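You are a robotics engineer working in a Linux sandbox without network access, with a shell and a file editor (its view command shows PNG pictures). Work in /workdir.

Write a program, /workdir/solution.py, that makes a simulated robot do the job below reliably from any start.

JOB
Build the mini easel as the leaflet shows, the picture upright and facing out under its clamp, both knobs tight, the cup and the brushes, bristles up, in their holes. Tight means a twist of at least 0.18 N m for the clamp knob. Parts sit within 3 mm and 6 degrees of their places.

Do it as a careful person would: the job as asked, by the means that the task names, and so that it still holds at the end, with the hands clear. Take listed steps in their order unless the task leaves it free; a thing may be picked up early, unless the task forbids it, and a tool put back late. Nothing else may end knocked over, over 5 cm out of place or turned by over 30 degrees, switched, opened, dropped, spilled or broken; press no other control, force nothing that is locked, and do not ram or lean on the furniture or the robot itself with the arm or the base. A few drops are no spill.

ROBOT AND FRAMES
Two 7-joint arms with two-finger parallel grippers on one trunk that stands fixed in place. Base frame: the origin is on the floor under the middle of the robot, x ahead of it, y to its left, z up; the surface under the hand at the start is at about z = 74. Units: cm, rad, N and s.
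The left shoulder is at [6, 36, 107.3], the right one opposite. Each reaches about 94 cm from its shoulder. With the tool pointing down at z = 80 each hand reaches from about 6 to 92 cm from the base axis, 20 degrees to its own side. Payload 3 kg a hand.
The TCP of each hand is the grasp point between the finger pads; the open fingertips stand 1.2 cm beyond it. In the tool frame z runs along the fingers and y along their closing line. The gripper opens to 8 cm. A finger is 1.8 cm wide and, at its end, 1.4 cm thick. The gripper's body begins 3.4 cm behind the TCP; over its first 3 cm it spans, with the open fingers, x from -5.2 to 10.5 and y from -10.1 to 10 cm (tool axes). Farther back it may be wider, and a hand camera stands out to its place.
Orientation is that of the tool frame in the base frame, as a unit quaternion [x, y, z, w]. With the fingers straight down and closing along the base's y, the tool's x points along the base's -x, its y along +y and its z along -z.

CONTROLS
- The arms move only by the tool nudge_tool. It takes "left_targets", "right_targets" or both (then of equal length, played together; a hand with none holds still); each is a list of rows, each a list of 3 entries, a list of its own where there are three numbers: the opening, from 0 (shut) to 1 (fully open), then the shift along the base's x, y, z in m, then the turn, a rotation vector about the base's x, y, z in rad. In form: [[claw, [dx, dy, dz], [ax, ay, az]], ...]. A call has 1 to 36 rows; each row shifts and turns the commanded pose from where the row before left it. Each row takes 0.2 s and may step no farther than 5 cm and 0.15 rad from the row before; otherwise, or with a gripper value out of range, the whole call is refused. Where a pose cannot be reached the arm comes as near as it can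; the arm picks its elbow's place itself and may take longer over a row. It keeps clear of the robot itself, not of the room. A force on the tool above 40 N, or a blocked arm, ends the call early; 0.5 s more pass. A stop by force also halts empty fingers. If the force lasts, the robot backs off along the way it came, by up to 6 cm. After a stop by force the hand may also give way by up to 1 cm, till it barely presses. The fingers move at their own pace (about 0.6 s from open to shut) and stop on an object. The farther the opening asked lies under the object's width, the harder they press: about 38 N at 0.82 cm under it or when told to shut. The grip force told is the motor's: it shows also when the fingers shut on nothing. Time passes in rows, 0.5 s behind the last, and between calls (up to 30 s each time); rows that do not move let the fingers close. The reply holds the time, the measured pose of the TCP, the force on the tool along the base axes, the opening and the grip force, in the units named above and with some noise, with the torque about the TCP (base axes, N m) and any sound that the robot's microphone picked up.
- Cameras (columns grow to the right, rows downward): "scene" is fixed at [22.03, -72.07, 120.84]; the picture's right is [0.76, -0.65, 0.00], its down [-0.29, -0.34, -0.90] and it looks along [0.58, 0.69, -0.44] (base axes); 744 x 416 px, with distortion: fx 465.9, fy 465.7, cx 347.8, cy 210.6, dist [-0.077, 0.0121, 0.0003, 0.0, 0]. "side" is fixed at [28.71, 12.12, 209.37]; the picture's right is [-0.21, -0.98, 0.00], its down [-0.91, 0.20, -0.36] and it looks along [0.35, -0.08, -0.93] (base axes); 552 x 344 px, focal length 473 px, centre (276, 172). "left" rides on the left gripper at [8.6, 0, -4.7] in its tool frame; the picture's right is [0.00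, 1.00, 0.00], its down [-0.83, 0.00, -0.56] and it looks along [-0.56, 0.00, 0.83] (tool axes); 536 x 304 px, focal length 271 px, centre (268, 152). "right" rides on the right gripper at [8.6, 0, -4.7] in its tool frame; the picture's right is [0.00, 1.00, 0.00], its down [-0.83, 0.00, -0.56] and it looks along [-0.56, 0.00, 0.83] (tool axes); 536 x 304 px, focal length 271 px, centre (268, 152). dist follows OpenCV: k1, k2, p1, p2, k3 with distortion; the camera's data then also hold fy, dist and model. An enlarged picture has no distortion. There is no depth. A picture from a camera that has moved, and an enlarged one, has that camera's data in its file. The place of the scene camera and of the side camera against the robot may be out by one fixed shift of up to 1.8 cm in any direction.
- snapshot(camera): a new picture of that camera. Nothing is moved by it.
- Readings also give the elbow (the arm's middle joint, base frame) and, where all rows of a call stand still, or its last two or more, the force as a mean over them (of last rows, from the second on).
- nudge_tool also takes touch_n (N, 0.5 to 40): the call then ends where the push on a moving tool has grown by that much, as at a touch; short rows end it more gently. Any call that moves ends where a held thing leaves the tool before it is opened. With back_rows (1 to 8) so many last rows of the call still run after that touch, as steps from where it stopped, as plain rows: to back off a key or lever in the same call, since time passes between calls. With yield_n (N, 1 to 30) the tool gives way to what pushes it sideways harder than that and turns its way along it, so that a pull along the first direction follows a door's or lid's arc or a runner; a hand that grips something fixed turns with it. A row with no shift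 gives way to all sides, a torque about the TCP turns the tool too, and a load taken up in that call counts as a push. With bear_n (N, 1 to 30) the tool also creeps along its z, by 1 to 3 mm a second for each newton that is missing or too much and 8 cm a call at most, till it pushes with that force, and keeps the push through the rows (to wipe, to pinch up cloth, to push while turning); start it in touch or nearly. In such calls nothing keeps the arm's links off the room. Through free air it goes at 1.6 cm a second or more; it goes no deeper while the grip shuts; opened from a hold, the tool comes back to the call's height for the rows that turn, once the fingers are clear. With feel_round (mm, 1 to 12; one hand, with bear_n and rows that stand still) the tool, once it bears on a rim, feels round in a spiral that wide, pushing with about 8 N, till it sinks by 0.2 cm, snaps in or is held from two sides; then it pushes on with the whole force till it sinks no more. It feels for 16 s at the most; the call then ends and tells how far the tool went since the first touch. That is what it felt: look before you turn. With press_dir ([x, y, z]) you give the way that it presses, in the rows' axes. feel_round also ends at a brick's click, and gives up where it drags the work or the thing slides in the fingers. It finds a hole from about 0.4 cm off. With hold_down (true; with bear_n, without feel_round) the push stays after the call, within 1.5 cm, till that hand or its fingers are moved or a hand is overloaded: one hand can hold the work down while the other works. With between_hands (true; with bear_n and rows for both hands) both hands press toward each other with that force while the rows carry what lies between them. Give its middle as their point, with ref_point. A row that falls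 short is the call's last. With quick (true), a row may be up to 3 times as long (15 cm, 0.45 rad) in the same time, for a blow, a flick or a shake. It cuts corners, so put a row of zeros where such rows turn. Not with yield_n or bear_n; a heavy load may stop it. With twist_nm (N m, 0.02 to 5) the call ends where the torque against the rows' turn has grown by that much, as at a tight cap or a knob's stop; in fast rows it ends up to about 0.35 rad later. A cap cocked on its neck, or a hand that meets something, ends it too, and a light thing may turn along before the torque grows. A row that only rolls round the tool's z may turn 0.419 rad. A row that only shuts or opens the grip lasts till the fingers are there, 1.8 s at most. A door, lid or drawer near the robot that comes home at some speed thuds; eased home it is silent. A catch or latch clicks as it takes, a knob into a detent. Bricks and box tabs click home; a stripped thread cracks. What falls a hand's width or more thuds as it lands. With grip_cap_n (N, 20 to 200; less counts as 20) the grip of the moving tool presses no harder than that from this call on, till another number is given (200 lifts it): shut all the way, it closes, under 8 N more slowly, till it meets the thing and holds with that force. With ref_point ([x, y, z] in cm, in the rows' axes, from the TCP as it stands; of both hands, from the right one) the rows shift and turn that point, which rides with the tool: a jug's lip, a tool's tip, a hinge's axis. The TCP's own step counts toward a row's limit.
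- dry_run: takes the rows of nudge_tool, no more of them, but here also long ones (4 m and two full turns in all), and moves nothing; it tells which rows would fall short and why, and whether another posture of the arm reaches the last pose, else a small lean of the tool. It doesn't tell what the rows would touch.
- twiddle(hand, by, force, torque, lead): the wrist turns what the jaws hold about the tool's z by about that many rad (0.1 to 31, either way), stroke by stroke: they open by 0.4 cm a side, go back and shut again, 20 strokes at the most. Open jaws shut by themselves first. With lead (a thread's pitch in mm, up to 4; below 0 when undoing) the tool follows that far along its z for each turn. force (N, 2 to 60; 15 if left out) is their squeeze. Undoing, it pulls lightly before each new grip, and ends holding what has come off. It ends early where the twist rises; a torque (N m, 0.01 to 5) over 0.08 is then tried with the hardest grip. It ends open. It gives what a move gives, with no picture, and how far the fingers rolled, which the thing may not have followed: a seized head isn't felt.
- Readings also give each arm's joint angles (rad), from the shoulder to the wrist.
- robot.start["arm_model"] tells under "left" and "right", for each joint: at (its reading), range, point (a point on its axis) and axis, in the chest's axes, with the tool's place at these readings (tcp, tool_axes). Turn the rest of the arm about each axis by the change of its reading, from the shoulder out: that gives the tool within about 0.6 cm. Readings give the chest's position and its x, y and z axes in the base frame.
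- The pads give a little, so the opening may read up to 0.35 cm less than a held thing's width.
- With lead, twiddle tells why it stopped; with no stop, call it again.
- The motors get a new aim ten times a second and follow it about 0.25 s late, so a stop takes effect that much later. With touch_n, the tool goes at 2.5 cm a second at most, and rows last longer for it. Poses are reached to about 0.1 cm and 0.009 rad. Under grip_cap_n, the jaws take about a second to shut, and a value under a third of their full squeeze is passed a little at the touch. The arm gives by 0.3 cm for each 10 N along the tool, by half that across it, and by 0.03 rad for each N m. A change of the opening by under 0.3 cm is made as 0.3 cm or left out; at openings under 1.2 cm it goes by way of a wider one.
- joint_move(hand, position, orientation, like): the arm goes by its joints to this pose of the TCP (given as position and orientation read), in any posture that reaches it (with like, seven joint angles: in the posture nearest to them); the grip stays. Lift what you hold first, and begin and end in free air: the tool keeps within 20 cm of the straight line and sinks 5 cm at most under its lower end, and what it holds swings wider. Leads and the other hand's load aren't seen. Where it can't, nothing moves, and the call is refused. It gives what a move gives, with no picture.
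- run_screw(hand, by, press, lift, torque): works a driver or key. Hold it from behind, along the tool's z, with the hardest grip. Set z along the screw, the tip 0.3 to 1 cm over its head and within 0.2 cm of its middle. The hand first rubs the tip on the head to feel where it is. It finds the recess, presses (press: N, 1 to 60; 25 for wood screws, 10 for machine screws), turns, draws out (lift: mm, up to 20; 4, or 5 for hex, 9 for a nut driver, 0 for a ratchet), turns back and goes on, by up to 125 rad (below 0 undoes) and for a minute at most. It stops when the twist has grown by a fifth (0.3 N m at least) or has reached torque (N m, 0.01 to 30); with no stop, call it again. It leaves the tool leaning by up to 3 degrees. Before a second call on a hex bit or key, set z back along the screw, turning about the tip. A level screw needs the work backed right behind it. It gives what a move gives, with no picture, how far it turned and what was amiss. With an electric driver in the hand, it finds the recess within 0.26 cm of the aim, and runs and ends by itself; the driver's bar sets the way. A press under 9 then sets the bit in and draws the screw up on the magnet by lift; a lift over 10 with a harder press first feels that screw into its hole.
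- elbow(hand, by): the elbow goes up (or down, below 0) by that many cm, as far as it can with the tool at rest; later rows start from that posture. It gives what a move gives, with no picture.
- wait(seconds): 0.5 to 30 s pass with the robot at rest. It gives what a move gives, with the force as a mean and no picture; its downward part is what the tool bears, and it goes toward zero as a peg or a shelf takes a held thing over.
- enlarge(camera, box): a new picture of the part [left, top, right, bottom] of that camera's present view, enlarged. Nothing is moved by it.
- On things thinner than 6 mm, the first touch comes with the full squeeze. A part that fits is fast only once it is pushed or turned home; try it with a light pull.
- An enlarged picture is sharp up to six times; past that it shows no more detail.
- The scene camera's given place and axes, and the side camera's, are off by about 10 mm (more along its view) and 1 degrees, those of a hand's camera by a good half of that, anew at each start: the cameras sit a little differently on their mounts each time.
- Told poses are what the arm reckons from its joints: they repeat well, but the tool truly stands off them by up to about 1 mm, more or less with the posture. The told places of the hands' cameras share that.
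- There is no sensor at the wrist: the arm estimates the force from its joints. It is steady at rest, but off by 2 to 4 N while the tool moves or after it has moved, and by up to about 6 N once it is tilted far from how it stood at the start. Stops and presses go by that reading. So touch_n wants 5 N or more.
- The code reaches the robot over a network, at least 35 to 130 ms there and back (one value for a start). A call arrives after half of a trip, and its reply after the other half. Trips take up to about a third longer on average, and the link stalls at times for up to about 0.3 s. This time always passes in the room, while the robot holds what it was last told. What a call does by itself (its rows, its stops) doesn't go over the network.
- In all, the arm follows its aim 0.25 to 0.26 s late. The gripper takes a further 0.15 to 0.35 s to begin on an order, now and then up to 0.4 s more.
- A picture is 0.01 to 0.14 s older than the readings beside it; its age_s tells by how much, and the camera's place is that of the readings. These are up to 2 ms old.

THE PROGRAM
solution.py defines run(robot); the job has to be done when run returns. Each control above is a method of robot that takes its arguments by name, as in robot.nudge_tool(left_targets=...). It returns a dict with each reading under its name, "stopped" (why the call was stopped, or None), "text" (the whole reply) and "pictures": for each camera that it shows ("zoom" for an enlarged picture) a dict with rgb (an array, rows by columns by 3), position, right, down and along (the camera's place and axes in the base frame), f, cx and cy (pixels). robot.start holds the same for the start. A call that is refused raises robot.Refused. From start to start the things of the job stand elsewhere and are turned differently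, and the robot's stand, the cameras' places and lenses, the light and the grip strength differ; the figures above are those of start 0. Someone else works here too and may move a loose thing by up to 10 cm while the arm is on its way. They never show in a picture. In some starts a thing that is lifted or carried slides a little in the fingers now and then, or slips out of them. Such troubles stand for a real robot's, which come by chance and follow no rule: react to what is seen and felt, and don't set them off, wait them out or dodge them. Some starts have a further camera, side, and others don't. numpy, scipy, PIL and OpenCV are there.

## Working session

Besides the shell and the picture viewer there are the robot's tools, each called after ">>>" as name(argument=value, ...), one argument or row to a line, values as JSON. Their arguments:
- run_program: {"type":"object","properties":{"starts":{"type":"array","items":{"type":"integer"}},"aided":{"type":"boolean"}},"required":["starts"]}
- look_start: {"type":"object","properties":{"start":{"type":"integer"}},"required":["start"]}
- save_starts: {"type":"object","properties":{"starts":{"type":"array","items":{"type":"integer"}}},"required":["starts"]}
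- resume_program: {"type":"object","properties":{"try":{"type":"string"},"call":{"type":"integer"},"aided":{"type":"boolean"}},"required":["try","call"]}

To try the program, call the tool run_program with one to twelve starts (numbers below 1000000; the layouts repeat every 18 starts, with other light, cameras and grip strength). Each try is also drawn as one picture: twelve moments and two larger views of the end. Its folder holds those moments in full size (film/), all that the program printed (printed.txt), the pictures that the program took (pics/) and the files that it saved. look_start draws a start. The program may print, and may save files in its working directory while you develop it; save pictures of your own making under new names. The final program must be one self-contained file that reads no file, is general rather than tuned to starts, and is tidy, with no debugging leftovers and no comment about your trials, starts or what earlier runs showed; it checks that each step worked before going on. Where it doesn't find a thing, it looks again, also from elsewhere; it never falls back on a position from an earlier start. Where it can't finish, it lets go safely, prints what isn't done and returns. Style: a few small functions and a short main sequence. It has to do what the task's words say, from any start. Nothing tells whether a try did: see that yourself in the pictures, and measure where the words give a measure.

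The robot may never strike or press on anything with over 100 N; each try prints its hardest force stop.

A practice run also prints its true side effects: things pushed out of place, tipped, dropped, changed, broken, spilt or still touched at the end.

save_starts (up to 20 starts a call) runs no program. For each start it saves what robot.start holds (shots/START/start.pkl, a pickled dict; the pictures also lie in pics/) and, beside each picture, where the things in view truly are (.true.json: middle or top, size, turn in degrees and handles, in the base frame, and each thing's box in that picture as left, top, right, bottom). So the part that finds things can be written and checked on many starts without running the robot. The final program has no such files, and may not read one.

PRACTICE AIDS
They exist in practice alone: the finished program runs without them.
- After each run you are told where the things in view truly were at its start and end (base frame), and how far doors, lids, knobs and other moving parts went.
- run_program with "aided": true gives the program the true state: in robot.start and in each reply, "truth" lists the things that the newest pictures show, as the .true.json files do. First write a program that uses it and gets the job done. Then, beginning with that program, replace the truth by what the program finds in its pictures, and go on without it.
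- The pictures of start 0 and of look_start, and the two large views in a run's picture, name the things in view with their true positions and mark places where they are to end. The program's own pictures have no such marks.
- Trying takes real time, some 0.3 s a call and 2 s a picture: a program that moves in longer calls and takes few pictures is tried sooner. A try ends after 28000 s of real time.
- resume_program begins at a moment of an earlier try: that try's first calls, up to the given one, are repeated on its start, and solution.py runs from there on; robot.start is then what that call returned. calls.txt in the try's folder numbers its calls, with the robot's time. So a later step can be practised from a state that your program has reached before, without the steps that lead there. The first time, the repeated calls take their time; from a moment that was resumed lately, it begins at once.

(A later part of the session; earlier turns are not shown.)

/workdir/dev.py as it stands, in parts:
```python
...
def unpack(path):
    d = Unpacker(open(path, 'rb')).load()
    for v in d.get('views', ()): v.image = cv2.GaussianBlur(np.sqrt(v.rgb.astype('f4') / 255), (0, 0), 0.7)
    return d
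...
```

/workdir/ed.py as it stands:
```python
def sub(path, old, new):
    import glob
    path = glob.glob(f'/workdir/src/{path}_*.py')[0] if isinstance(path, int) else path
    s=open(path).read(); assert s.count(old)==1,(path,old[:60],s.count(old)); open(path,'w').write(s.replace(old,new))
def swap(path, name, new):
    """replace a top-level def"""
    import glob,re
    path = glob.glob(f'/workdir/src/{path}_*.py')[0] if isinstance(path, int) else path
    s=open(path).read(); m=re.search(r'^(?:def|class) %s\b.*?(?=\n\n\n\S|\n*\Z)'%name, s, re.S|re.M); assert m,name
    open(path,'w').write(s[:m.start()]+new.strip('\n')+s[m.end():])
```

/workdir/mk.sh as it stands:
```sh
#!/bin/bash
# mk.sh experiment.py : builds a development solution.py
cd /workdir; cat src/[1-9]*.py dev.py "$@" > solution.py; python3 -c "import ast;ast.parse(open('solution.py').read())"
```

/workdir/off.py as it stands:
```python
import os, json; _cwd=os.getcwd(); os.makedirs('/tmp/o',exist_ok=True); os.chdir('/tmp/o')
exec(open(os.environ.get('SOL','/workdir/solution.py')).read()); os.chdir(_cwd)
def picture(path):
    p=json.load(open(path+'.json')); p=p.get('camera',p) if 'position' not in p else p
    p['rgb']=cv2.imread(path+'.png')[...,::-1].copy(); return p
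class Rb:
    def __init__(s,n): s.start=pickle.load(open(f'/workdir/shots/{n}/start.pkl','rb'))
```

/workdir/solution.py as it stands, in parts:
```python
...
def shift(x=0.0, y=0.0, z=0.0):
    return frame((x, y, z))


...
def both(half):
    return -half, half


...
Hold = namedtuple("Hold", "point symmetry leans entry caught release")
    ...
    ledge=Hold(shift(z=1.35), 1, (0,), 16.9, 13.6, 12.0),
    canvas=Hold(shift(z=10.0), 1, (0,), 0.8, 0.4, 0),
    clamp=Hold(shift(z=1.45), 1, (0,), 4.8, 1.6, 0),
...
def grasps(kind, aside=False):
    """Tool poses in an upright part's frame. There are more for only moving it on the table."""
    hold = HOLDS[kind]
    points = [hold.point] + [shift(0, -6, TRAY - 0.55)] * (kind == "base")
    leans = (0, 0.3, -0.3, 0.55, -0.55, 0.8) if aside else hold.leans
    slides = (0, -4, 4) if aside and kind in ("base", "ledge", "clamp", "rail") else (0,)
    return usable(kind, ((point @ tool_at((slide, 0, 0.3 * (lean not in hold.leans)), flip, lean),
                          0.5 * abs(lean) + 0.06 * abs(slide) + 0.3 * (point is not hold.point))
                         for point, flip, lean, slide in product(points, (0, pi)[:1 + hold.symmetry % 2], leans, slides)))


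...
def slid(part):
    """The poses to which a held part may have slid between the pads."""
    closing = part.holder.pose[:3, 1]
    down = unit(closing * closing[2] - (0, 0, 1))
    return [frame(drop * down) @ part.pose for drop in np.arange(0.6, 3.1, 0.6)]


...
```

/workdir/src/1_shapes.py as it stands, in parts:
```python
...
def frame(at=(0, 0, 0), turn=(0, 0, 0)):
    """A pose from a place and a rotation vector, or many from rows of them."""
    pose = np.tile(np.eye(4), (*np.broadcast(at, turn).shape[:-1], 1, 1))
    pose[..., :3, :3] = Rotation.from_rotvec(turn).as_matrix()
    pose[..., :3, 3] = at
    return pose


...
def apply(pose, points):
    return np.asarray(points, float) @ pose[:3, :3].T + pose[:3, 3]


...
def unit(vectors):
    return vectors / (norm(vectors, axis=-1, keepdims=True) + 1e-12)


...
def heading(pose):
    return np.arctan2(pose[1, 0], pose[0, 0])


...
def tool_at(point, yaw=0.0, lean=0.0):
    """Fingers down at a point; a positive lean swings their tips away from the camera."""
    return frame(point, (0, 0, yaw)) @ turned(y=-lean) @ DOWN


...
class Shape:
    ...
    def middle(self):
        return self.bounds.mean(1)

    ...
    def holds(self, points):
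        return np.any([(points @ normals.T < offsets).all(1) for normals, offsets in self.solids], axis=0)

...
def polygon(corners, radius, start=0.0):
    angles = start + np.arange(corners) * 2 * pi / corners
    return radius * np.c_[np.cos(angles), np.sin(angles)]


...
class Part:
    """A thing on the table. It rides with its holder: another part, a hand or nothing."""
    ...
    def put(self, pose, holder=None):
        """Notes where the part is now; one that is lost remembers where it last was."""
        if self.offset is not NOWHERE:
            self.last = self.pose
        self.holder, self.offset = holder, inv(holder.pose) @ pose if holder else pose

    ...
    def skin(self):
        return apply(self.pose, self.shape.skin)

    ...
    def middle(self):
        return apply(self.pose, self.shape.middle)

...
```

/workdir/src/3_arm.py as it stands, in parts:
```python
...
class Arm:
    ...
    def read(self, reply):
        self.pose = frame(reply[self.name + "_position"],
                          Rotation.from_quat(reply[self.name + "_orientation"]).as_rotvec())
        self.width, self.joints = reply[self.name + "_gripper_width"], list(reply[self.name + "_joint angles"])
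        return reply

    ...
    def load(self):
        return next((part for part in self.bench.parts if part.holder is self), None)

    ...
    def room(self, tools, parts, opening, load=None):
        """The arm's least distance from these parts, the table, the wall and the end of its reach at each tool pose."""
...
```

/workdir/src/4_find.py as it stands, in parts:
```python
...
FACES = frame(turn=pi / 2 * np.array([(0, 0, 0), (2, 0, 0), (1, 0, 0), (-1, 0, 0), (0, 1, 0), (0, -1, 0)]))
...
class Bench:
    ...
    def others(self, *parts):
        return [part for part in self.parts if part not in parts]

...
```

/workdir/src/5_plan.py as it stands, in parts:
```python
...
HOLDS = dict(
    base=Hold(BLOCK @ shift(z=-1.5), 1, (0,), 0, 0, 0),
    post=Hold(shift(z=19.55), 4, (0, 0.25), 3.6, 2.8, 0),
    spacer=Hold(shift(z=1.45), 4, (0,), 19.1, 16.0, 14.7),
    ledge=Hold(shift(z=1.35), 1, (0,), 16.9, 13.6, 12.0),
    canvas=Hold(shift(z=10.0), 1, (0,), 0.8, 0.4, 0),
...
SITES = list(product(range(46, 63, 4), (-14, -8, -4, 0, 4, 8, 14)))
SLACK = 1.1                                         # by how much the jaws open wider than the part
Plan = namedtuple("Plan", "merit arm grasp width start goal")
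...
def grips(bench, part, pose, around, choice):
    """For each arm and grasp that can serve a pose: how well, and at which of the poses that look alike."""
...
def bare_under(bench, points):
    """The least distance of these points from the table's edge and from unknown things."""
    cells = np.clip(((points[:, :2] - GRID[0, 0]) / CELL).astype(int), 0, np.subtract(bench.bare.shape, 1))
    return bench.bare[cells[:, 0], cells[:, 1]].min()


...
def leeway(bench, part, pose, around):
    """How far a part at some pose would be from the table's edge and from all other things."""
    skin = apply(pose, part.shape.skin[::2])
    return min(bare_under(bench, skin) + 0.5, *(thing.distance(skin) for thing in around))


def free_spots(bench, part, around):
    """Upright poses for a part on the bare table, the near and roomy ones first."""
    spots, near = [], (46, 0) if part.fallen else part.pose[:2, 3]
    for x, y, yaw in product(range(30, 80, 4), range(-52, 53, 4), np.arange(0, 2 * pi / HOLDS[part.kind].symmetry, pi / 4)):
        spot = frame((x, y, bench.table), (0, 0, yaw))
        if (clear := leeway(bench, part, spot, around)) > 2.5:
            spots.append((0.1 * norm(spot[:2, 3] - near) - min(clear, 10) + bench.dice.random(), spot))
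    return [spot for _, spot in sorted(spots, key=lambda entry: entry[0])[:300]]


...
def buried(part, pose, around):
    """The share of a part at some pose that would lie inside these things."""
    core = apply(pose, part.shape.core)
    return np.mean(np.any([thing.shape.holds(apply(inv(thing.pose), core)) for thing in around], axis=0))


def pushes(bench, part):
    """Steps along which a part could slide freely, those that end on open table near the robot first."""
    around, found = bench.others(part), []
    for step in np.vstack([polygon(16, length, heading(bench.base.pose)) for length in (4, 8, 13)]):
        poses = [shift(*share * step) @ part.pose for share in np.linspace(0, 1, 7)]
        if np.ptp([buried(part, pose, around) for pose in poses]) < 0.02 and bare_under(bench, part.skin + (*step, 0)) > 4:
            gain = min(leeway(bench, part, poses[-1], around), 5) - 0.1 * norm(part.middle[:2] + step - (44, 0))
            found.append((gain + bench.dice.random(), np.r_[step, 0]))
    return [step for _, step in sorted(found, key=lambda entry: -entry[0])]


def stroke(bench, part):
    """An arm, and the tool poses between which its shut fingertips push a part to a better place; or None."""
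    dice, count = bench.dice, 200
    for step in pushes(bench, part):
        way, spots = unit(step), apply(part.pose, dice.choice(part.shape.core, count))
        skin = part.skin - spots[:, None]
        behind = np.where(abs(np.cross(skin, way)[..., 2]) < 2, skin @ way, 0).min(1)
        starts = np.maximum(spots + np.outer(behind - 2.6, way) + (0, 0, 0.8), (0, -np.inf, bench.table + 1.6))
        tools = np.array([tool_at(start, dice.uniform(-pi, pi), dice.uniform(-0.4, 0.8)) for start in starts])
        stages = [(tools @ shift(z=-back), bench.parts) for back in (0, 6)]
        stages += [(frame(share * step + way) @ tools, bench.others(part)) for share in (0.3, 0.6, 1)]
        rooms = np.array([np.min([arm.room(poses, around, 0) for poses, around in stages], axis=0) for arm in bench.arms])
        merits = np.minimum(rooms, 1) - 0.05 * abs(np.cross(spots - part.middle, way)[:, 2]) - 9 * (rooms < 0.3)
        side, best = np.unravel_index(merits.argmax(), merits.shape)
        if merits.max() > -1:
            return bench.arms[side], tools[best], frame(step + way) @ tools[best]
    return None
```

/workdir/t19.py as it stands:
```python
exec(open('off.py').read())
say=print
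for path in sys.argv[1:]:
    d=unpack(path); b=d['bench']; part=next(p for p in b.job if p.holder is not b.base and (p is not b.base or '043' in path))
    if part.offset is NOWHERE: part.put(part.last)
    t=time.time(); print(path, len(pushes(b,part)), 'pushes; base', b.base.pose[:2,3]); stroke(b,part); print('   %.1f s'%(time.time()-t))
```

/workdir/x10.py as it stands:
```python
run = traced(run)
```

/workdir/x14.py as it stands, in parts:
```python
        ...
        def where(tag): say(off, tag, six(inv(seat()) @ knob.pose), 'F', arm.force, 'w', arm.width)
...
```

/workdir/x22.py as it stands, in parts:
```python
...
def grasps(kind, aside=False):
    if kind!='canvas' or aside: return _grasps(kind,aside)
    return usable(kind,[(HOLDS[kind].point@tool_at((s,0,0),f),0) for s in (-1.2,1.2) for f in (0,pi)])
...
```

View /tmp/m.png

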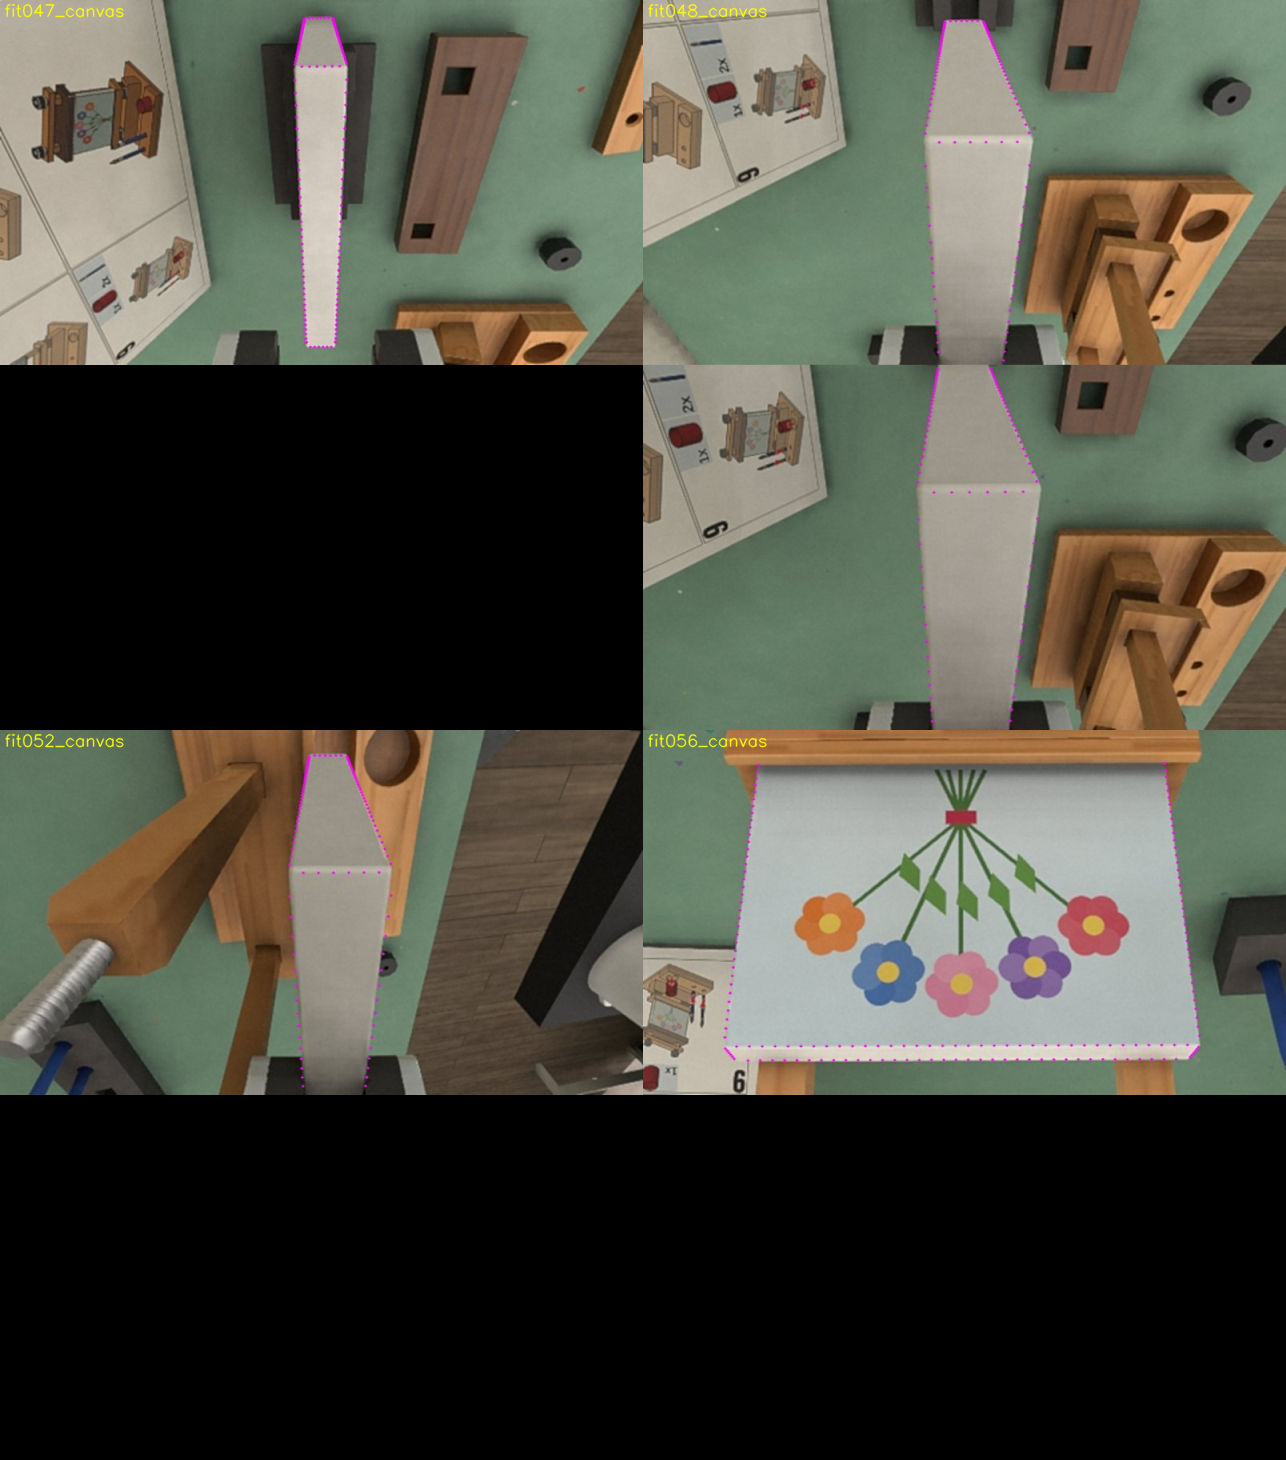

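```bash
cd /workdir && python3 - <<'E'
from ed import *
sub(5,"canvas=Hold(shift(z=10.0),","canvas=Hold(shift(z=8.2),")
sub(5,"""    slides = (0, -4, 4) if aside and kind in ("base", "ledge", "clamp", "rail") else (0,)
""","""    slides = (0, -4, 4) if aside and kind in ("base", "ledge", "clamp", "rail") else (0,)
    if kind == "canvas":
        slides = both(1.2)                          # off its middle, the hand fits between the posts
""")
sub(6,"np.arange(0.6, 3.1, 0.6)","np.arange(0.6, 3.7, 0.6)")
E
./mk.sh x10.py; cp solution.py /tmp/sol_t8.py; cat t8.py | head -30; (SOL=/tmp/sol_t8.py python3 t8.py 18 19 20 21 22 23 24 25 26 > /tmp/t8a.txt 2>&1 &) ; SOL=/tmp/sol_t8.py python3 t8.py 27 28 29 30 31 32 33 34 35 > /tmp/t8b.txt 2>&1; sleep 20; cat /tmp/t8a.txt /tmp/t8b.txt | cut -c1-260
```

```text
__name__='x'; exec(open('t6.py').read())
def found(n):
    d,b,views=load(n); f=pickle.load(open(f'/workdir/runs/found{n}.pkl','rb')); b.bare,b.wall=f['bare'],f['wall']
    for p,pose in zip(b.parts,f['poses']):
        if p.holder is None: p.put(pose)
    for k in ('spacer','knob'):
        a,c=b.all(k)
        if a.pose[1,3]<c.pose[1,3]: a.offset,c.offset=c.offset,a.offset
    return b
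def ready(b,part,site,out):
    for _ in range(4):
        if plan:=Seating(b,part,site).plan(part.pose): return plan
        m=next_move(b,part,site)
        if not m: out.append('none:'+part.kind); return None
        mover,plan=m; out.append('%s>(%.0f,%.0f)%s'%(mover.kind,*plan.goal[:2,3],'' if mover is part else '*')); mover.put(plan.goal)
    raise Trouble('loop '+part.kind)
for n in map(int,sys.argv[1:]):
    b=found(n); t0=time.time(); site=choose_site(b); t1=time.time(); out=[]
    try:
        for p in b.job[1:]:
            if p.holder is None: ready(b,p,site,out)
        out.append('|')
        for p in b.job:
            plan=ready(b,p,site,out)
            if not plan: raise Trouble(p.kind)
            out.append('%s%s%.1f'%(p.kind[:2],plan.arm.name[0].upper(),plan.merit)); p.put(site@p.seat,b.base if p is not b.base else None)
    except Trouble as t: out.append('FAIL '+str(t))
    print(n,'%.0f/%.0fs'%(t1-t0,time.time()-t1),site[:2,3],' '.join(out))
18 32/5s [58.  4.] spacer>(58,48) knob>(74,52) | baL0.6 poL0.9 poL0.9 spL0.6 spL0.7 leL0.7 caR0.7 clR0.6 raR0.5 knL0.8 knR0.6 cuL0.8 brL0.8 brL0.5
19 39/5s [58.  0.] spacer>(54,36) cup>(66,-52) | baR1.0 poL0.9 poL0.9 spL0.6 spL0.5 leL0.8 caR0.7 clR0.7 raL0.8 knL0.8 knR0.8 cuR0.8 brL0.8 brL0.4
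20 20/7s [58.  4.] cup>(42,52)* knob>(78,32) knob>(58,-40) | baL1.0 poL0.9 poL1.0 spL0.6 spL0.7 leL0.4 caR0.7 clL0.8 raL0.9 knL0.8 knR0.8 cuL0.7 brL0.9 brL0.5
21 37/4s [58. -8.] knob>(46,-52) | baL1.0 poL0.7 poL0.9 spR0.7 spR0.5 leL0.4 caR0.7 clR0.7 raR0.7 knR0.8 knR0.7 cuR0.8 brL0.9 brR0.6
22 28/8s [58. -4.] ledge>(54,48) knob>(58,-44) | baR0.7 poL0.9 poL1.0 spL0.4 spR0.7 leL0.8 caR0.7 clR0.7 raR0.8 knL0.7 knR0.8 cuR0.8 brL1.0 brR0.7
23 26/7s [54. 14.] spacer>(66,-36) cup>(50,-4)* knob>(50,48) | baL1.0 poL0.8 poL1.0 spL0.6 spR0.7 leL0.8 caR0.7 clL0.7 raL0.9 knL0.7 knL0.8 cuL0.8 brL0.9 brL0.6
24 37/6s [54. 14.] spacer>(58,48) spacer>(46,-36) | baL1.0 poL0.9 poL1.0 spL0.7 spR0.6 leL0.7 caR0.7 clL0.7 raL0.9 knL0.7 knL0.8 cuL0.8 brL0.9 brL0.6
25 42/6s [58.  0.] cup>(54,-48)* knob>(70,-52) | baR1.0 poL0.9 poL0.9 spL0.6 spR0.6 leL0.8 caR0.7 clR0.8 raL0.9 knL0.8 knR0.8 cuR0.8 brL0.8 brL0.4
26 48/4s [58. -4.] spacer>(50,-52) | baL1.0 poL0.9 poL1.0 spL0.6 spR0.6 leR0.6 caR0.7 clR0.5 raR0.7 knL0.8 knR0.7 cuL0.8 brL0.8 brL0.4
27 37/5s [50. 14.] spacer>(58,-40) knob>(66,52) | baL1.0 poL0.6 poL0.9 spL0.7 spR0.7 leL0.7 caR0.7 clL0.8 raL0.9 knL0.8 knR0.8 cuL0.6 brL0.7 brL0.5
28 35/12s [58.  8.] spacer>(62,36) ledge>(78,48) cup>(74,-48)* rail>(50,-20) | baR0.5 poL0.9 poL0.9 spL0.6 spL0.7 leL0.8 caR0.7 clR0.4 raL0.9 knL0.7 knL0.7 cuR0.8 brL0.7 brL0.4
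29 36/11s [58.  8.] none:clamp knob>(42,0) | baL1.0 poL0.9 poL1.0 spL0.6 spR0.7 leL0.7 caR0.7 clamp>(54,-24) clL0.6 raL0.9 knL0.7 knL0.8 cuR0.8 brL1.0 brL0.6
30 30/2s [58. -4.] | baL1.0 poL0.9 poL1.0 spR0.7 spR0.6 leL0.7 caR0.7 clL0.8 raR0.7 knL0.8 knR0.7 cuL0.8 brL0.8 brL0.4
31 30/3s [58.  4.] cup>(62,-44) | baL0.7 poL0.9 poL1.0 spL0.6 spL0.7 leL0.8 caR0.7 clR0.8 raR0.5 knL0.8 knR0.8 cuR0.8 brL0.9 brL0.5
32 15/14s [58. -4.] ledge>(66,52) clamp>(78,-48) knob>(54,-24) cup>(58,28) | baL0.7 poL0.7 poL1.0 spL0.6 spR0.7 leL0.8 caR0.5 clR0.8 raR0.9 knL0.8 knR0.8 cuL0.8 brL0.9 brL0.4
33 31/4s [58.  0.] knob>(58,-44) | baL0.8 poL0.9 poL1.0 spL0.7 spR0.6 leL0.4 caR0.7 clR0.6 raL0.9 knL0.8 knR0.8 cuL0.8 brL0.8 brL0.4
34 33/3s [58.  4.] | baL1.0 poL0.9 poL1.0 spL0.6 spR0.7 leL0.7 caR0.7 clR0.7 raL0.9 knL0.8 knR0.8 cuR0.8 brL0.8 brL0.5
35 36/9s [58. -4.] clamp>(50,-44) cup>(42,36) | baL1.0 poL0.9 poL1.0 spR0.7 spR0.7 leL0.7 caR0.7 clR0.7 raR0.7 knL0.8 knR0.7 cuL0.7 brL1.0 brR0.7
```

```bash
cd /workdir && ls runs/043_start0/*.pkl | tr '\n' ' '; grep -v "fit#\|SAVED" runs/043_start0/log.txt | cut -c1-420 | tail -8; cat t15.py; cat t14.py
```

```text
runs/043_start0/c201.pkl runs/043_start0/c286.pkl runs/043_start0/c374.pkl runs/043_start0/c462.pkl runs/043_start0/c550.pkl runs/043_start0/c638.pkl runs/043_start0/h262.pkl runs/043_start0/h347.pkl runs/043_start0/h435.pkl runs/043_start0/h523.pkl runs/043_start0/h611.pkl runs/043_start0/i286.pkl runs/043_start0/i374.pkl runs/043_start0/i462.pkl runs/043_start0/i550.pkl runs/043_start0/i638.pkl runs/043_start0/s0.pkl runs/043_start0/t107.pkl runs/043_start0/t127.pkl runs/043_start0/t148.pkl runs/043_start0/t171.pkl runs/043_start0/t191.pkl [550] INSPECT 1 guesses 6 views [ 57.86 -52.01  76.4 ] -> cup at [ 57.9 -52.   76.4] tilt 0 [([57.8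, -52.0, 76.4], 0)] fits 0.79/396 0.18/-109
[550] PRINT Trying again: no hand can bring the base into reach.
[550]   clear [(None, 4.48), (None, 5.13)] [ 55.6  -48.73  97.97]
[611] found [('base', 90.8, 9.0, 3), ('spacer', 64.5, 17.3, -77), ('spacer', 62.0, 44.0, 46), ('ledge', 60.3, 26.4, 178), ('clamp', 71.2, -19.9, -88), ('rail', 55.3, -31.6, -52), ('knob', 77.9, 51.9, 34), ('knob', 73.8, -39.9, 32), ('cup', -1000.0, 0.0, 0), ('rack', 81.4, 30.4, -69), ('stand', 81.1, -22.4, -75), ('leaflet', 92.3, -28.2, -89)] missing ['cup']
[638] INSPECT 1 guesses 6 views [ 57.86 -52.02  76.4 ] -> cup at [ 57.9 -52.   76.4] tilt 0 [([57.8, -52.0, 76.4], 0)] fits 0.84/433 0.18/-105
[638] PRINT Trying again: no hand can bring the base into reach.
[638] PRINT Stopped: no hand can bring the base into reach. Not in place: post, post, spacer, spacer, ledge, canvas, clamp, rail, knob, knob, cup, brush, brush
[638]   clear [(None, 4.48), (None, 5.13)] [ 55.66 -48.68  98.06]
# why no plan: t15.py pkl kind
exec(open('off.py').read())
for path in sys.argv[1:]:
    d=unpack(path); b=d['bench']; part=next(p for p in b.job if p.holder is not b.base and (p is not b.base or '043' in path))
    print(path,state(part),'axes',part.pose[:3,:3].T.round(2).tolist(),'wall',b.wall)
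    ch=grasps_aside(part)
    for name,around in (('all',b.others(part)),('none',[])):
        g=grips(b,part,part.pose,around,ch); print(' ',name,len(g),max([p.merit for p in g.values()],default=0))
    for o in b.others(part)*("WHO" in os.environ):
        g=grips(b,part,part.pose,b.others(part,o),ch)
        if g: print('   without',o.kind,len(g),'%.2f'%max(p.merit for p in g.values()))
# planner on jittered layouts: t14.py first last
import sys; _a=sys.argv[1:]; sys.argv=sys.argv[:1]
exec(open('t8.py').read())
def jitter(b,seed):
    r=np.random.default_rng(seed); loose=[p for p in b.parts if p.holder is None and p.kind!='leaflet']
    for _ in range(3):
      for p in r.permutation(loose):
        for k in range(30):
            small=p.kind in('spacer','knob','cup'); s=5 if small else 2.5
            yaw=r.uniform(-pi,pi) if small or (p.kind in('base','ledge','rail') and r.random()<0.3) else r.normal(0,0.12)
            pose=shift(*r.normal(0,s,2))@p.pose@turned(z=yaw); skin=apply(pose,p.shape.skin)
            if 32<pose[0,3]<84 and abs(pose[1,3])<54 and bare_under(b,skin)>1.5 and min(o.distance(skin) for o in b.others(p) if o.holder is not p)>2.2 and min(Part(p.kind,pose).distance(o.skin) for o in b.others(p) if o.holder is not p)>2.2:
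                p.put(pose); break
    for k in ('spacer','knob'):
        a,c=b.all(k)
        if a.pose[1,3]<c.pose[1,3]: a.offset,c.offset=c.offset,a.offset
def trial(seed):
    b=found(18+seed%18); jitter(b,seed); out=[]; site=choose_site(b)
    try:
        for p in b.job[1:]:
            if p.holder is None: ready(b,p,site,out)
        out.append('|')
        for p in b.job:
            plan=ready(b,p,site,out)
            if not plan: raise Trouble(p.kind+' at %s'%p.pose[:2,3])
            if plan.merit<0.3: out.append('%s%s%.1f'%(p.kind[:2],plan.arm.name[0].upper(),plan.merit))
            p.put(site@p.seat,b.base if p is not b.base else None)
    except Trouble as t: out.append('FAIL '+str(t))
    print(seed,site[:2,3],' '.join(out),flush=True); return b,site
if len(_a)==2:
    for seed in range(int(_a[0]),int(_a[1])): trial(seed)
```

```bash
cd /workdir && cat > /tmp/a.py <<'E'
exec(open('off.py').read())
d=unpack('runs/043_start0/c550.pkl'); b=d['bench']; part=b.base; print('wall',b.wall, [ (p.kind,p.pose[:2,3].round()) for p in b.parts if p.holder is None])
for x,y,yaw in [(90.8,9,0.05),(90,0,0),(90,0,pi),(90,0,pi/2),(90,0,-pi/2),(90,0,pi/4),(90,0,-pi/4),(86,0,0),(86,0,pi/2),(86,0,-pi/2),(82,0,pi/2),(82,0,-pi/2)]:
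    pose=frame((x,y,74),(0,0,yaw))
    out=[]
    for around in (b.others(part),[]):
        g=grips(b,part,pose,around,grasps('base',True)); best=max(g.values(),key=lambda p:p.merit,default=None)
        out.append((len(g), best and (round(best.merit,2),best.arm.name,best.grasp[:3,3].round(1).tolist(),(pose@best.grasp)[:3,2].round(1).tolist())))
    print(x,y,round(yaw,2),out)
print(len(grasps('base',True)), [g[:3,3].round(1).tolist() for g,c,w in grasps('base',True).values()][::4])
E
python3 /tmp/a.py | sed 's/np.float64//g'
```

```text
wall 114.39999999999965 [('base', array([91.,  9.])), ('spacer', array([65., 17.])), ('spacer', array([62., 44.])), ('ledge', array([60., 26.])), ('clamp', array([ 71., -20.])), ('rail', array([ 55., -32.])), ('knob', array([78., 52.])), ('knob', array([ 74., -40.])), ('cup', array([ 58., -52.])), ('rack', array([81., 30.])), ('stand', array([ 81., -22.])), ('leaflet', array([ 92., -28.]))]
90.8 9 0.05 [(0, None), (4, ((0.36), 'left', [-4.0, 3.2, 3.9], [0.5, -0.1, -0.8]))]
90 0 0 [(2, ((0.11), 'left', [-4.0, 3.2, 3.9], [0.5, -0.1, -0.8])), (2, ((0.11), 'left', [-4.0, 3.2, 3.9], [0.5, -0.1, -0.8]))]
90 0 3.14 [(0, None), (2, ((0.11), 'right', [4.0, 3.2, 3.9], [0.5, 0.1, -0.8]))]
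90 0 1.57 [(0, None), (0, None)]
90 0 -1.57 [(0, None), (0, None)]
90 0 0.79 [(1, ((0.11), 'right', [-4.0, 3.2, 3.9], [0.5, 0.3, -0.8])), (1, ((0.11), 'right', [-4.0, 3.2, 3.9], [0.5, 0.3, -0.8]))]
90 0 -0.79 [(0, None), (0, None)]
86 0 0 [(5, ((0.36), 'left', [-4.0, 3.2, 3.9], [0.5, -0.1, -0.8])), (7, ((0.36), 'left', [-4.0, 3.2, 3.9], [0.5, -0.1, -0.8]))]
86 0 1.57 [(5, ((0.08), 'left', [4.0, 3.2, 3.9], [0.2, -0.3, -0.9])), (8, ((0.08), 'left', [4.0, 3.2, 3.9], [0.2, -0.3, -0.9]))]
86 0 -1.57 [(0, None), (0, None)]
82 0 1.57 [(15, ((0.6), 'left', [4.0, 3.2, 3.9], [0.2, -0.3, -0.9])), (18, ((0.6), 'left', [4.0, 3.2, 3.9], [0.2, -0.3, -0.9]))]
82 0 -1.57 [(12, ((0.34), 'left', [0.0, -6.0, 3.1], [0.0, -0.3, -1.0])), (12, ((0.34), 'left', [0.0, -6.0, 3.1], [0.0, -0.3, -1.0]))]
44 [[0.0, 3.1, 3.6], [-4.0, 3.2, 3.9], [4.0, 3.2, 3.9], [-4.0, 3.2, 3.9], [0.0, 3.2, 3.9], [-4.0, 3.2, 3.9], [-4.0, 3.2, 3.9], [4.0, -6.0, 2.8], [0.0, -6.0, 3.1], [-4.0, -6.0, 2.8], [4.0, -6.0, 3.1]]
```

```bash
cd /workdir && cat > t22.py <<'E'
exec(open('off.py').read()); say=lambda *a:0
d=unpack('runs/043_start0/c550.pkl'); b=d['bench']; part=b.base
for x,y,yaw in [(90.8,9,0.05),(90,0,pi),(90,0,pi/2),(90,0,-pi/2),(90,0,-pi/4),(86,0,-pi/2),(86,0,pi/2)]:
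    part.put(frame((x,y,74),(0,0,yaw))); t=time.time(); r=stroke(b,part)
    print(x,y,round(yaw,2),len(pushes(b,part)),r and (r[0].name,r[1][:3,3],r[1][:3,2],(r[2]-r[1])[:2,3]),'%.0fs'%(time.time()-t))
E
python3 t22.py
```

```text
90.8 9 0.05 33 ('left', array([77.63, 16.55, 79.51]), array([ 0.16,  0.04, -0.99]), array([ 3.71, -3.35])) 7s
90 0 3.14 35 ('left', array([77.17, -6.02, 77.85]), array([ 0.28, -0.19, -0.94]), array([3.44, 8.31])) 9s
90 0 1.57 34 ('left', array([78.43, -8.79, 78.17]), array([ 0.5 , -0.25, -0.83]), array([3.44, 8.31])) 9s
90 0 -1.57 32 ('left', array([78.41, -4.5 , 77.85]), array([ 0.19, -0.12, -0.98]), array([3.44, 8.31])) 10s
90 0 -0.79 32 ('left', array([78.13, -4.75, 77.85]), array([ 0.3 , -0.11, -0.95]), array([0., 9.])) 10s
86 0 -1.57 29 ('left', array([74.6 , -3.14, 76.4 ]), array([ 0.14,  0.07, -0.99]), array([3.44, 8.31])) 12s
86 0 1.57 32 ('left', array([ 78.5 , -12.73,  79.76]), array([ 0.49, -0.43, -0.76]), array([3.44, 8.31])) 10s
```

```bash
cd /workdir && grep -h -A3 "TAKE base" runs/061_*/log.txt runs/052_*/log.txt | grep "width\|held" | cut -c1-170 | head -24; python3 - <<'E'
import pickle,glob
for n in range(18,36):
    f=pickle.load(open(f'/workdir/runs/found{n}.pkl','rb')); p=f['poses'][0]; print(n%18, p[:2,3].round(0), end='; ')
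E
```

```text
[237]   width 3.38 F [-0.9  1.5 -6. ]
[241]   fit#5 base held 0.86/182 0.16/-46 0.04/-97 0.09/-89 0.19/-50 0.15/-73 moved [ 0.18 -0.    0.02  0.01 -0.18  0.03] at [61.47 -1.91 80.02]
[159]   width 3.4 F [ 1.4  1.  -5.5]
[163]   fit#6 base held 0.96/185 0.96/185 0.15/-53 0.08/-89 0.18/-60 0.24/-32 moved [-0.05 -0.07 -0.02  0.14  0.54 -0.08] at [70.86  6.47 80.  ]
[184]   width 3.4 F [ 3.3 -0.7 -6.4]
[188]   fit#8 base held 0.99/94 0.03/-54 0.02/-68 0.09/-61 0.20/-38 0.18/-43 moved [-0.09 -0.03  0.06 -0.15  0.16 -0.08] at [60.02 22.25 88.07]
[163]   width 3.38 F [-0.7 -0.1 -5.8]
[167]   fit#6 base held 0.95/120 0.17/-30 0.04/-74 0.05/-84 0.15/-55 0.11/-78 moved [-0.04  0.02  0.07 -0.16 -0.15 -0.09] at [57.44 18.55 80.1 ]
[159]    > nudge_tool {} stopped in row 8 (right hand): the held thing left the tool; the commanded pose is now the measured one []
[159] PRINT Trying again: the right hand did not arrive: stopped in row 8 (right hand): the held thing left the tool; the commanded pose is now the measured one.
[256]   width 3.38 F [-0.5  0.7 -3.9]
[257]    > nudge_tool {} stopped in row 1 (right hand): the held thing left the tool; the commanded pose is now the measured one []
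[378]   width 3.38 F [ 1.2  1.1 -4.9]
[382]   fit#8 base held 0.92/118 0.11/-52 0.06/-74 0.13/-59 0.20/-40 0.12/-77 moved [ 0.12  0.    0.08 -0.02  0.4   0.05] at [74.94 -6.28 80.02]
[142]   width 3.38 F [-1.2 -0.6 -6.5]
[146]   fit#4 base held 0.83/148 0.38/26 0.04/-92 0.08/-88 0.15/-64 0.09/-98 moved [ 0.09 -0.01 -0.01 -0.13 -0.48 -0.01] at [64.29 -3.56 79.96]
[163]   width 3.4 F [ 0.6 -0.1 -5.2]
[167]   fit#6 base held 0.96/118 0.09/-55 0.03/-88 0.23/-28 0.24/-25 0.10/-82 moved [ 0.03 -0.02  0.09 -0.12 -0.44  0.02] at [63.24  6.75 80.11]
[262]   width 3.4 F [ 0.6  1.2 -5.5]
[266]   fit#8 base held 0.72/124 0.38/26 0.35/18 0.13/-78 0.14/-78 0.06/-130 moved [-0.16 -0.05  0.02 -0.15 -0.15 -0.1 ] at [79.64 -2.48 79.98]
[142]   width 3.38 F [-0.6  1.3 -9.2]
[146]   fit#4 base held 0.85/104 0.16/-36 0.05/-78 0.10/-75 0.23/-29 0.05/-108 moved [-0.06 -0.    0.05 -0.09 -0.08 -0.06] at [66.86  7.34 80.05]
[116]   width 3.39 F [ 0.4 -0.7 -6.7]
[120]   fit#2 base held 0.94/120 0.08/-52 0.03/-76 0.09/-73 0.15/-55 0.10/-82 moved [ 0.1  -0.03 -0.    0.01  0.05 -0.07] at [58.13  0.41 79.95]
0 [84.  7.]; 1 [64. -3.]; 2 [49.  9.]; 3 [ 61. -11.]; 4 [67.  2.]; 5 [69. 18.]; 6 [62. 15.]; 7 [75. -2.]; 8 [65. -7.]; 9 [71.  7.]; 10 [80. -3.]; 11 [67.  3.]; 12 [58. -5.]; 13 [74.  7.]; 14 [77.  7.]; 15 [66.  7.]; 16 [63.  5.]; 17 [71.  8.]; 
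```

```bash
cd /workdir && python3 - <<'E'
from ed import *
sub(5,"dice, count = bench.dice, 200","dice, count = bench.dice, 600")
sub(5,"""        skin = part.skin - spots[:, None]
        behind = np.where(abs(np.cross(skin, way)[..., 2]) < 2, skin @ way, 0).min(1)
        starts = np.maximum(spots + np.outer(behind - 2.6, way) + (0, 0, 0.8), (0, -np.inf, bench.table + 1.6))
""","""        starts = np.maximum(spots - 2.7 * way + (0, 0, 0.8), (0, -np.inf, bench.table + 1.6))
""")
E
./mk.sh x10.py; python3 t22.py & python3 t19.py runs/049_start70/s5_713.pkl runs/049_start72/c591.pkl runs/048_start66/c411.pkl runs/049_start76/c871.pkl runs/048_start55/c548.pkl runs/052_start107/c698.pkl > /tmp/b.txt; wait; cat /tmp/b.txt
```

```text
90.8 9 0.05 33 ('left', array([80.57, 11.18, 77.06]), array([ 0.24, -0.01, -0.97]), array([ 3.71, -3.35])) 21s
90 0 3.14 35 ('left', array([82.21,  6.54, 77.42]), array([ 0.29,  0.23, -0.93]), array([-6.36,  6.36])) 6s
90 0 1.57 34 ('left', array([83.46,  7.79, 76.4 ]), array([ 0.25,  0.  , -0.97]), array([-6.36,  6.36])) 11s
90 0 -1.57 32 ('left', array([83.95,  7.21, 77.42]), array([ 0.3 ,  0.08, -0.95]), array([-3.44,  8.31])) 16s
90 0 -0.79 32 ('left', array([80.83,  1.85, 77.42]), array([ 0.14, -0.12, -0.98]), array([-14.,   0.])) 12s
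86 0 -1.57 29 ('left', array([79.46,  7.79, 77.42]), array([ 0.01,  0.  , -1.  ]), array([-6.36,  6.36])) 12s
86 0 1.57 32 ('left', array([79.46,  2.08, 76.4 ]), array([ 0.15, -0.01, -0.99]), array([-6.36,  6.36])) 6s
runs/049_start70/s5_713.pkl 21 pushes; base [57.84  3.97]
  SHOVE ledge at [59.9 14.3 78.7] tilt 55 ('left', array([53.61,  7.04, 82.98]), array([ 0.29, -0.59, -0.75]), array([-0.17, 14.  ]))
   5.3 s
runs/049_start72/c591.pkl 6 pushes; base [58.04 -0.17]
  SHOVE spacer at [57.   2.6 76.4] tilt 0 ('left', array([56.55, -1.22, 78.04]), array([-0.02, -0.  , -1.  ]), array([ 0.08, 14.  ]))
   5.4 s
runs/048_start66/c411.pkl 15 pushes; base [57.99  0.29]
  SHOVE spacer at [57.4  9.  76.9] tilt 89 ('left', array([56.95,  4.96, 78.9 ]), array([ 0.3 , -0.02, -0.95]), array([-0.03, 14.  ]))
   20.8 s
runs/049_start76/c871.pkl 25 pushes; base [57.9  -3.92]
  SHOVE spacer at [61.3 14.2 75.1] tilt 0 ('left', array([59.15, 17.14, 76.7 ]), array([ 0.05,  0.08, -1.  ]), array([ 1.88, -4.63]))
   66.1 s
runs/048_start55/c548.pkl 18 pushes; base [58.41  2.72]
  SHOVE post at [91.7 21.6 76.4] tilt 100 ('left', array([84.92, 20.  , 79.18]), array([ 0.18, -0.39, -0.9 ]), array([-5.15, 13.02]))
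   10.3 s
runs/052_start107/c698.pkl 32 pushes; base [57.96 -3.91]
  SHOVE rail at [ 42.  -15.   75.2] tilt 90 ('left', array([41.26, -4.18, 75.6 ]), array([ 0.05, -0.24, -0.97]), array([-0.02, -5.  ]))
   5.8 s
```

```bash
cd /workdir && python3 - <<'E'
from ed import *
swap(5,"stroke",'''def stroke(bench, part):
    """An arm, and the tool poses between which its shut fingertips push or draw a part to a better place; or None."""
    dice, count = bench.dice, 250
    for step in pushes(bench, part):
        way = unit(step)
        before, behind = (part.shape.holds(apply(inv(part.pose), part.skin + side * way - (0, 0, 0.2))) for side in both(0.5))
        spots = dice.choice(part.skin[behind & ~before], count)
        starts = np.maximum(spots - 2.3 * way + (0, 0, 0.5), (0, -np.inf, bench.table + 1.6))
        tools = np.array([tool_at(start, dice.uniform(-pi, pi), dice.uniform(-0.4, 0.8)) for start in starts])
        stages = [(tools @ shift(z=-back), bench.parts) for back in (0, 6)]
        stages += [(frame(share * step + way) @ tools, bench.others(part)) for share in (0.3, 0.6, 1)]
        rooms = np.array([np.min([arm.room(poses, around, 0) for poses, around in stages], axis=0) for arm in bench.arms])
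        merits = np.minimum(rooms, 1) - 0.05 * abs(np.cross(spots - part.middle, way)[:, 2]) - 9 * (rooms < 0.3)
        side, best = np.unravel_index(merits.argmax(), merits.shape)
        if merits.max() > -1:
            return bench.arms[side], tools[best], frame(step + way) @ tools[best]
    return None
''')
E
./mk.sh x10.py; cat > /tmp/a.py <<'E'
exec(open('off.py').read())
r=np.random.default_rng(0)
for k in HOLDS:
    m=[]
    for i in range(300):
        p=Part(k,frame((50,0,80),(0,0,r.uniform(-pi,pi)))@(FACES[i%6] if i%3 else frame(turn=r.normal(0,1,3)))); way=np.r_[polygon(1,1,r.uniform(-pi,pi))[0],0]
        before, behind = (p.shape.holds(apply(inv(p.pose), p.skin + side * way - (0, 0, 0.2))) for side in both(0.5)); m.append((behind&~before).sum())
    print(k,min(m),np.mean(np.array(m)==0),np.median(m),end=' | ')
E
python3 /tmp/a.py; echo; python3 t22.py & python3 t19.py runs/049_start70/s5_713.pkl runs/049_start72/c591.pkl runs/048_start66/c411.pkl runs/049_start76/c871.pkl runs/048_start55/c548.pkl runs/052_start107/c698.pkl > /tmp/b.txt; wait; cat /tmp/b.txt
```

```text
base 32 0.0 106.5 | post 5 0.0 48.0 | spacer 5 0.0 10.0 | ledge 6 0.0 39.0 | canvas 12 0.0 94.0 | clamp 7 0.0 55.0 | rail 2 0.0 13.0 | knob 8 0.0 9.0 | cup 5 0.0 20.0 | brush 23 0.0 66.0 | 
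90.8 9 0.05 33 ('left', array([80.37, 14.75, 77.02]), array([ 0.3 ,  0.07, -0.95]), array([ 3.71, -3.35])) 9s
90 0 3.14 35 ('left', array([83.74,  1.15, 77.85]), array([ 0.43, -0.12, -0.9 ]), array([-3.44,  8.31])) 8s
90 0 1.57 34 ('right', array([ 87.19, -10.8 ,  79.71]), array([ 0.54,  0.13, -0.83]), array([0., 5.])) 25s
90 0 -1.57 32 ('left', array([79.62,  4.09, 75.8 ]), array([ 0.31,  0.02, -0.95]), array([3.54, 3.54])) 51s
90 0 -0.79 32 ('left', array([78.89, -4.27, 77.85]), array([ 0.18, -0.18, -0.97]), array([3.44, 8.31])) 18s
86 0 -1.57 29 ('left', array([85.03,  8.57, 77.85]), array([ 0.28, -0.04, -0.96]), array([-14.,   0.])) 12s
86 0 1.57 32 ('right', array([86.43, -2.3 , 79.91]), array([ 0.58, -0.01, -0.82]), array([-8.31,  3.44])) 3s
runs/049_start70/s5_713.pkl 21 pushes; base [57.84  3.97]
  SHOVE ledge at [59.9 14.3 78.7] tilt 55 ('left', array([53.5 ,  6.95, 82.82]), array([ 0.35,  0.03, -0.94]), array([-0.17, 14.  ]))
   2.6 s
runs/049_start72/c591.pkl 6 pushes; base [58.04 -0.17]
  SHOVE spacer at [57.   2.6 76.4] tilt 0 ('left', array([56.68, -1.23, 78.04]), array([ 0.32, -0.06, -0.95]), array([ 0.08, 14.  ]))
   2.4 s
runs/048_start66/c411.pkl 15 pushes; base [57.99  0.29]
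  SHOVE spacer at [57.4  9.  76.9] tilt 89 ('left', array([56.89,  4.94, 78.9 ]), array([ 0.21, -0.16, -0.97]), array([-0.02,  9.  ]))
   2.4 s
runs/049_start76/c871.pkl 25 pushes; base [57.9  -3.92]
  SHOVE spacer at [61.3 14.2 75.1] tilt 0 ('left', array([63.52, 10.55, 76.7 ]), array([-0.03, -0.05, -1.  ]), array([-3.51,  3.56]))
   45.5 s
runs/048_start55/c548.pkl 18 pushes; base [58.41  2.72]
  SHOVE post at [91.7 21.6 76.4] tilt 100 ('left', array([81.3 , 19.8 , 79.52]), array([ 0.61, -0.19, -0.77]), array([3.57, 8.26]))
   6.3 s
runs/052_start107/c698.pkl 32 pushes; base [57.96 -3.91]
  SHOVE rail at [ 42.  -15.   75.2] tilt 90 ('left', array([41.51, -4.24, 76.91]), array([ 0.14, -0.27, -0.95]), array([-0.02, -5.  ]))
   2.5 s
```

```bash
cd /workdir && python3 - <<'E'
from ed import *
swap(5,"pushes",'''def pushes(bench, part):
    """Steps along which a part could slide freely, those that end on open table near the robot first."""
    around, away, found = bench.others(part), part.middle[:2] - HANDY, []
    for step in np.vstack([polygon(16, length, heading(bench.base.pose)) for length in (4, 8, 13)]):
        poses = [shift(*share * step) @ part.pose for share in np.linspace(0, 1, 7)]
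        safe = bare_under(bench, part.skin + (*step, 0)) > 4 and norm(away + step) < max(norm(away) + 1, 35)
        if safe and np.ptp([buried(part, pose, around) for pose in poses]) < 0.02:
            gain = min(leeway(bench, part, poses[-1], around), 5) - 0.1 * norm(away + step)
            found.append((gain + bench.dice.random(), np.r_[step, 0]))
    return [step for _, step in sorted(found, key=lambda entry: -entry[0])]
''')
sub(5,"spots = dice.choice(part.skin[behind & ~before], count)","facing = 1e-6 + (behind & ~before)\n        spots = dice.choice(part.skin, count, p=facing / facing.sum())")
sub(5,"(46, 0) if part.fallen","HANDY if part.fallen")
sub(5,"SLACK = 1.1 ","HANDY = 45, 0                                       # the place that both hands reach best\nSLACK = 1.1 ")
E
./mk.sh x10.py; python3 t22.py & python3 t19.py runs/049_start70/s5_713.pkl  runs/049_start76/c871.pkl runs/048_start55/c548.pkl  > /tmp/b.txt; wait; cat /tmp/b.txt
```

```text
90.8 9 0.05 19 ('left', array([83.36, 15.98, 79.31]), array([ 0.23,  0.22, -0.95]), array([ 0.25, -4.99])) 16s
90 0 3.14 22 ('left', array([82.92, -7.34, 79.31]), array([ 0.53, -0.29, -0.8 ]), array([0., 5.])) 16s
90 0 1.57 19 ('left', array([86.96, 10.62, 79.51]), array([ 0.41,  0.08, -0.91]), array([-1.91, -4.62])) 32s
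90 0 -1.57 19 ('left', array([82.62, 12.3 , 77.85]), array([ 0.42,  0.11, -0.9 ]), array([ 0., -5.])) 37s
90 0 -0.79 20 ('right', array([77.75, -2.43, 77.85]), array([ 0.19,  0.18, -0.97]), array([0., 9.])) 14s
86 0 -1.57 17 ('left', array([84.36,  4.09, 77.85]), array([ 0.35, -0.26, -0.9 ]), array([-6.36,  6.36])) 5s
86 0 1.57 18 ('left', array([86.61,  8.5 , 79.91]), array([ 0.46,  0.11, -0.88]), array([-9.,  0.])) 14s
runs/049_start70/s5_713.pkl 21 pushes; base [57.84  3.97]
  SHOVE ledge at [59.9 14.3 78.7] tilt 55 ('right', array([53.5 ,  6.95, 82.82]), array([ 0.55,  0.07, -0.83]), array([-0.17, 14.  ]))
   2.5 s
runs/049_start76/c871.pkl 25 pushes; base [57.9  -3.92]
  SHOVE spacer at [61.3 14.2 75.1] tilt 0 ('left', array([58.15, 16.16, 76.7 ]), array([ 0.02,  0.05, -1.  ]), array([ 3.51, -3.56]))
   32.3 s
runs/048_start55/c548.pkl 9 pushes; base [58.41  2.72]
  SHOVE post at [91.7 21.6 76.4] tilt 100 ('left', array([82.92, 25.48, 79.19]), array([ 0.03, -0.2 , -0.98]), array([ 1.84, -4.65]))
   8.7 s
```

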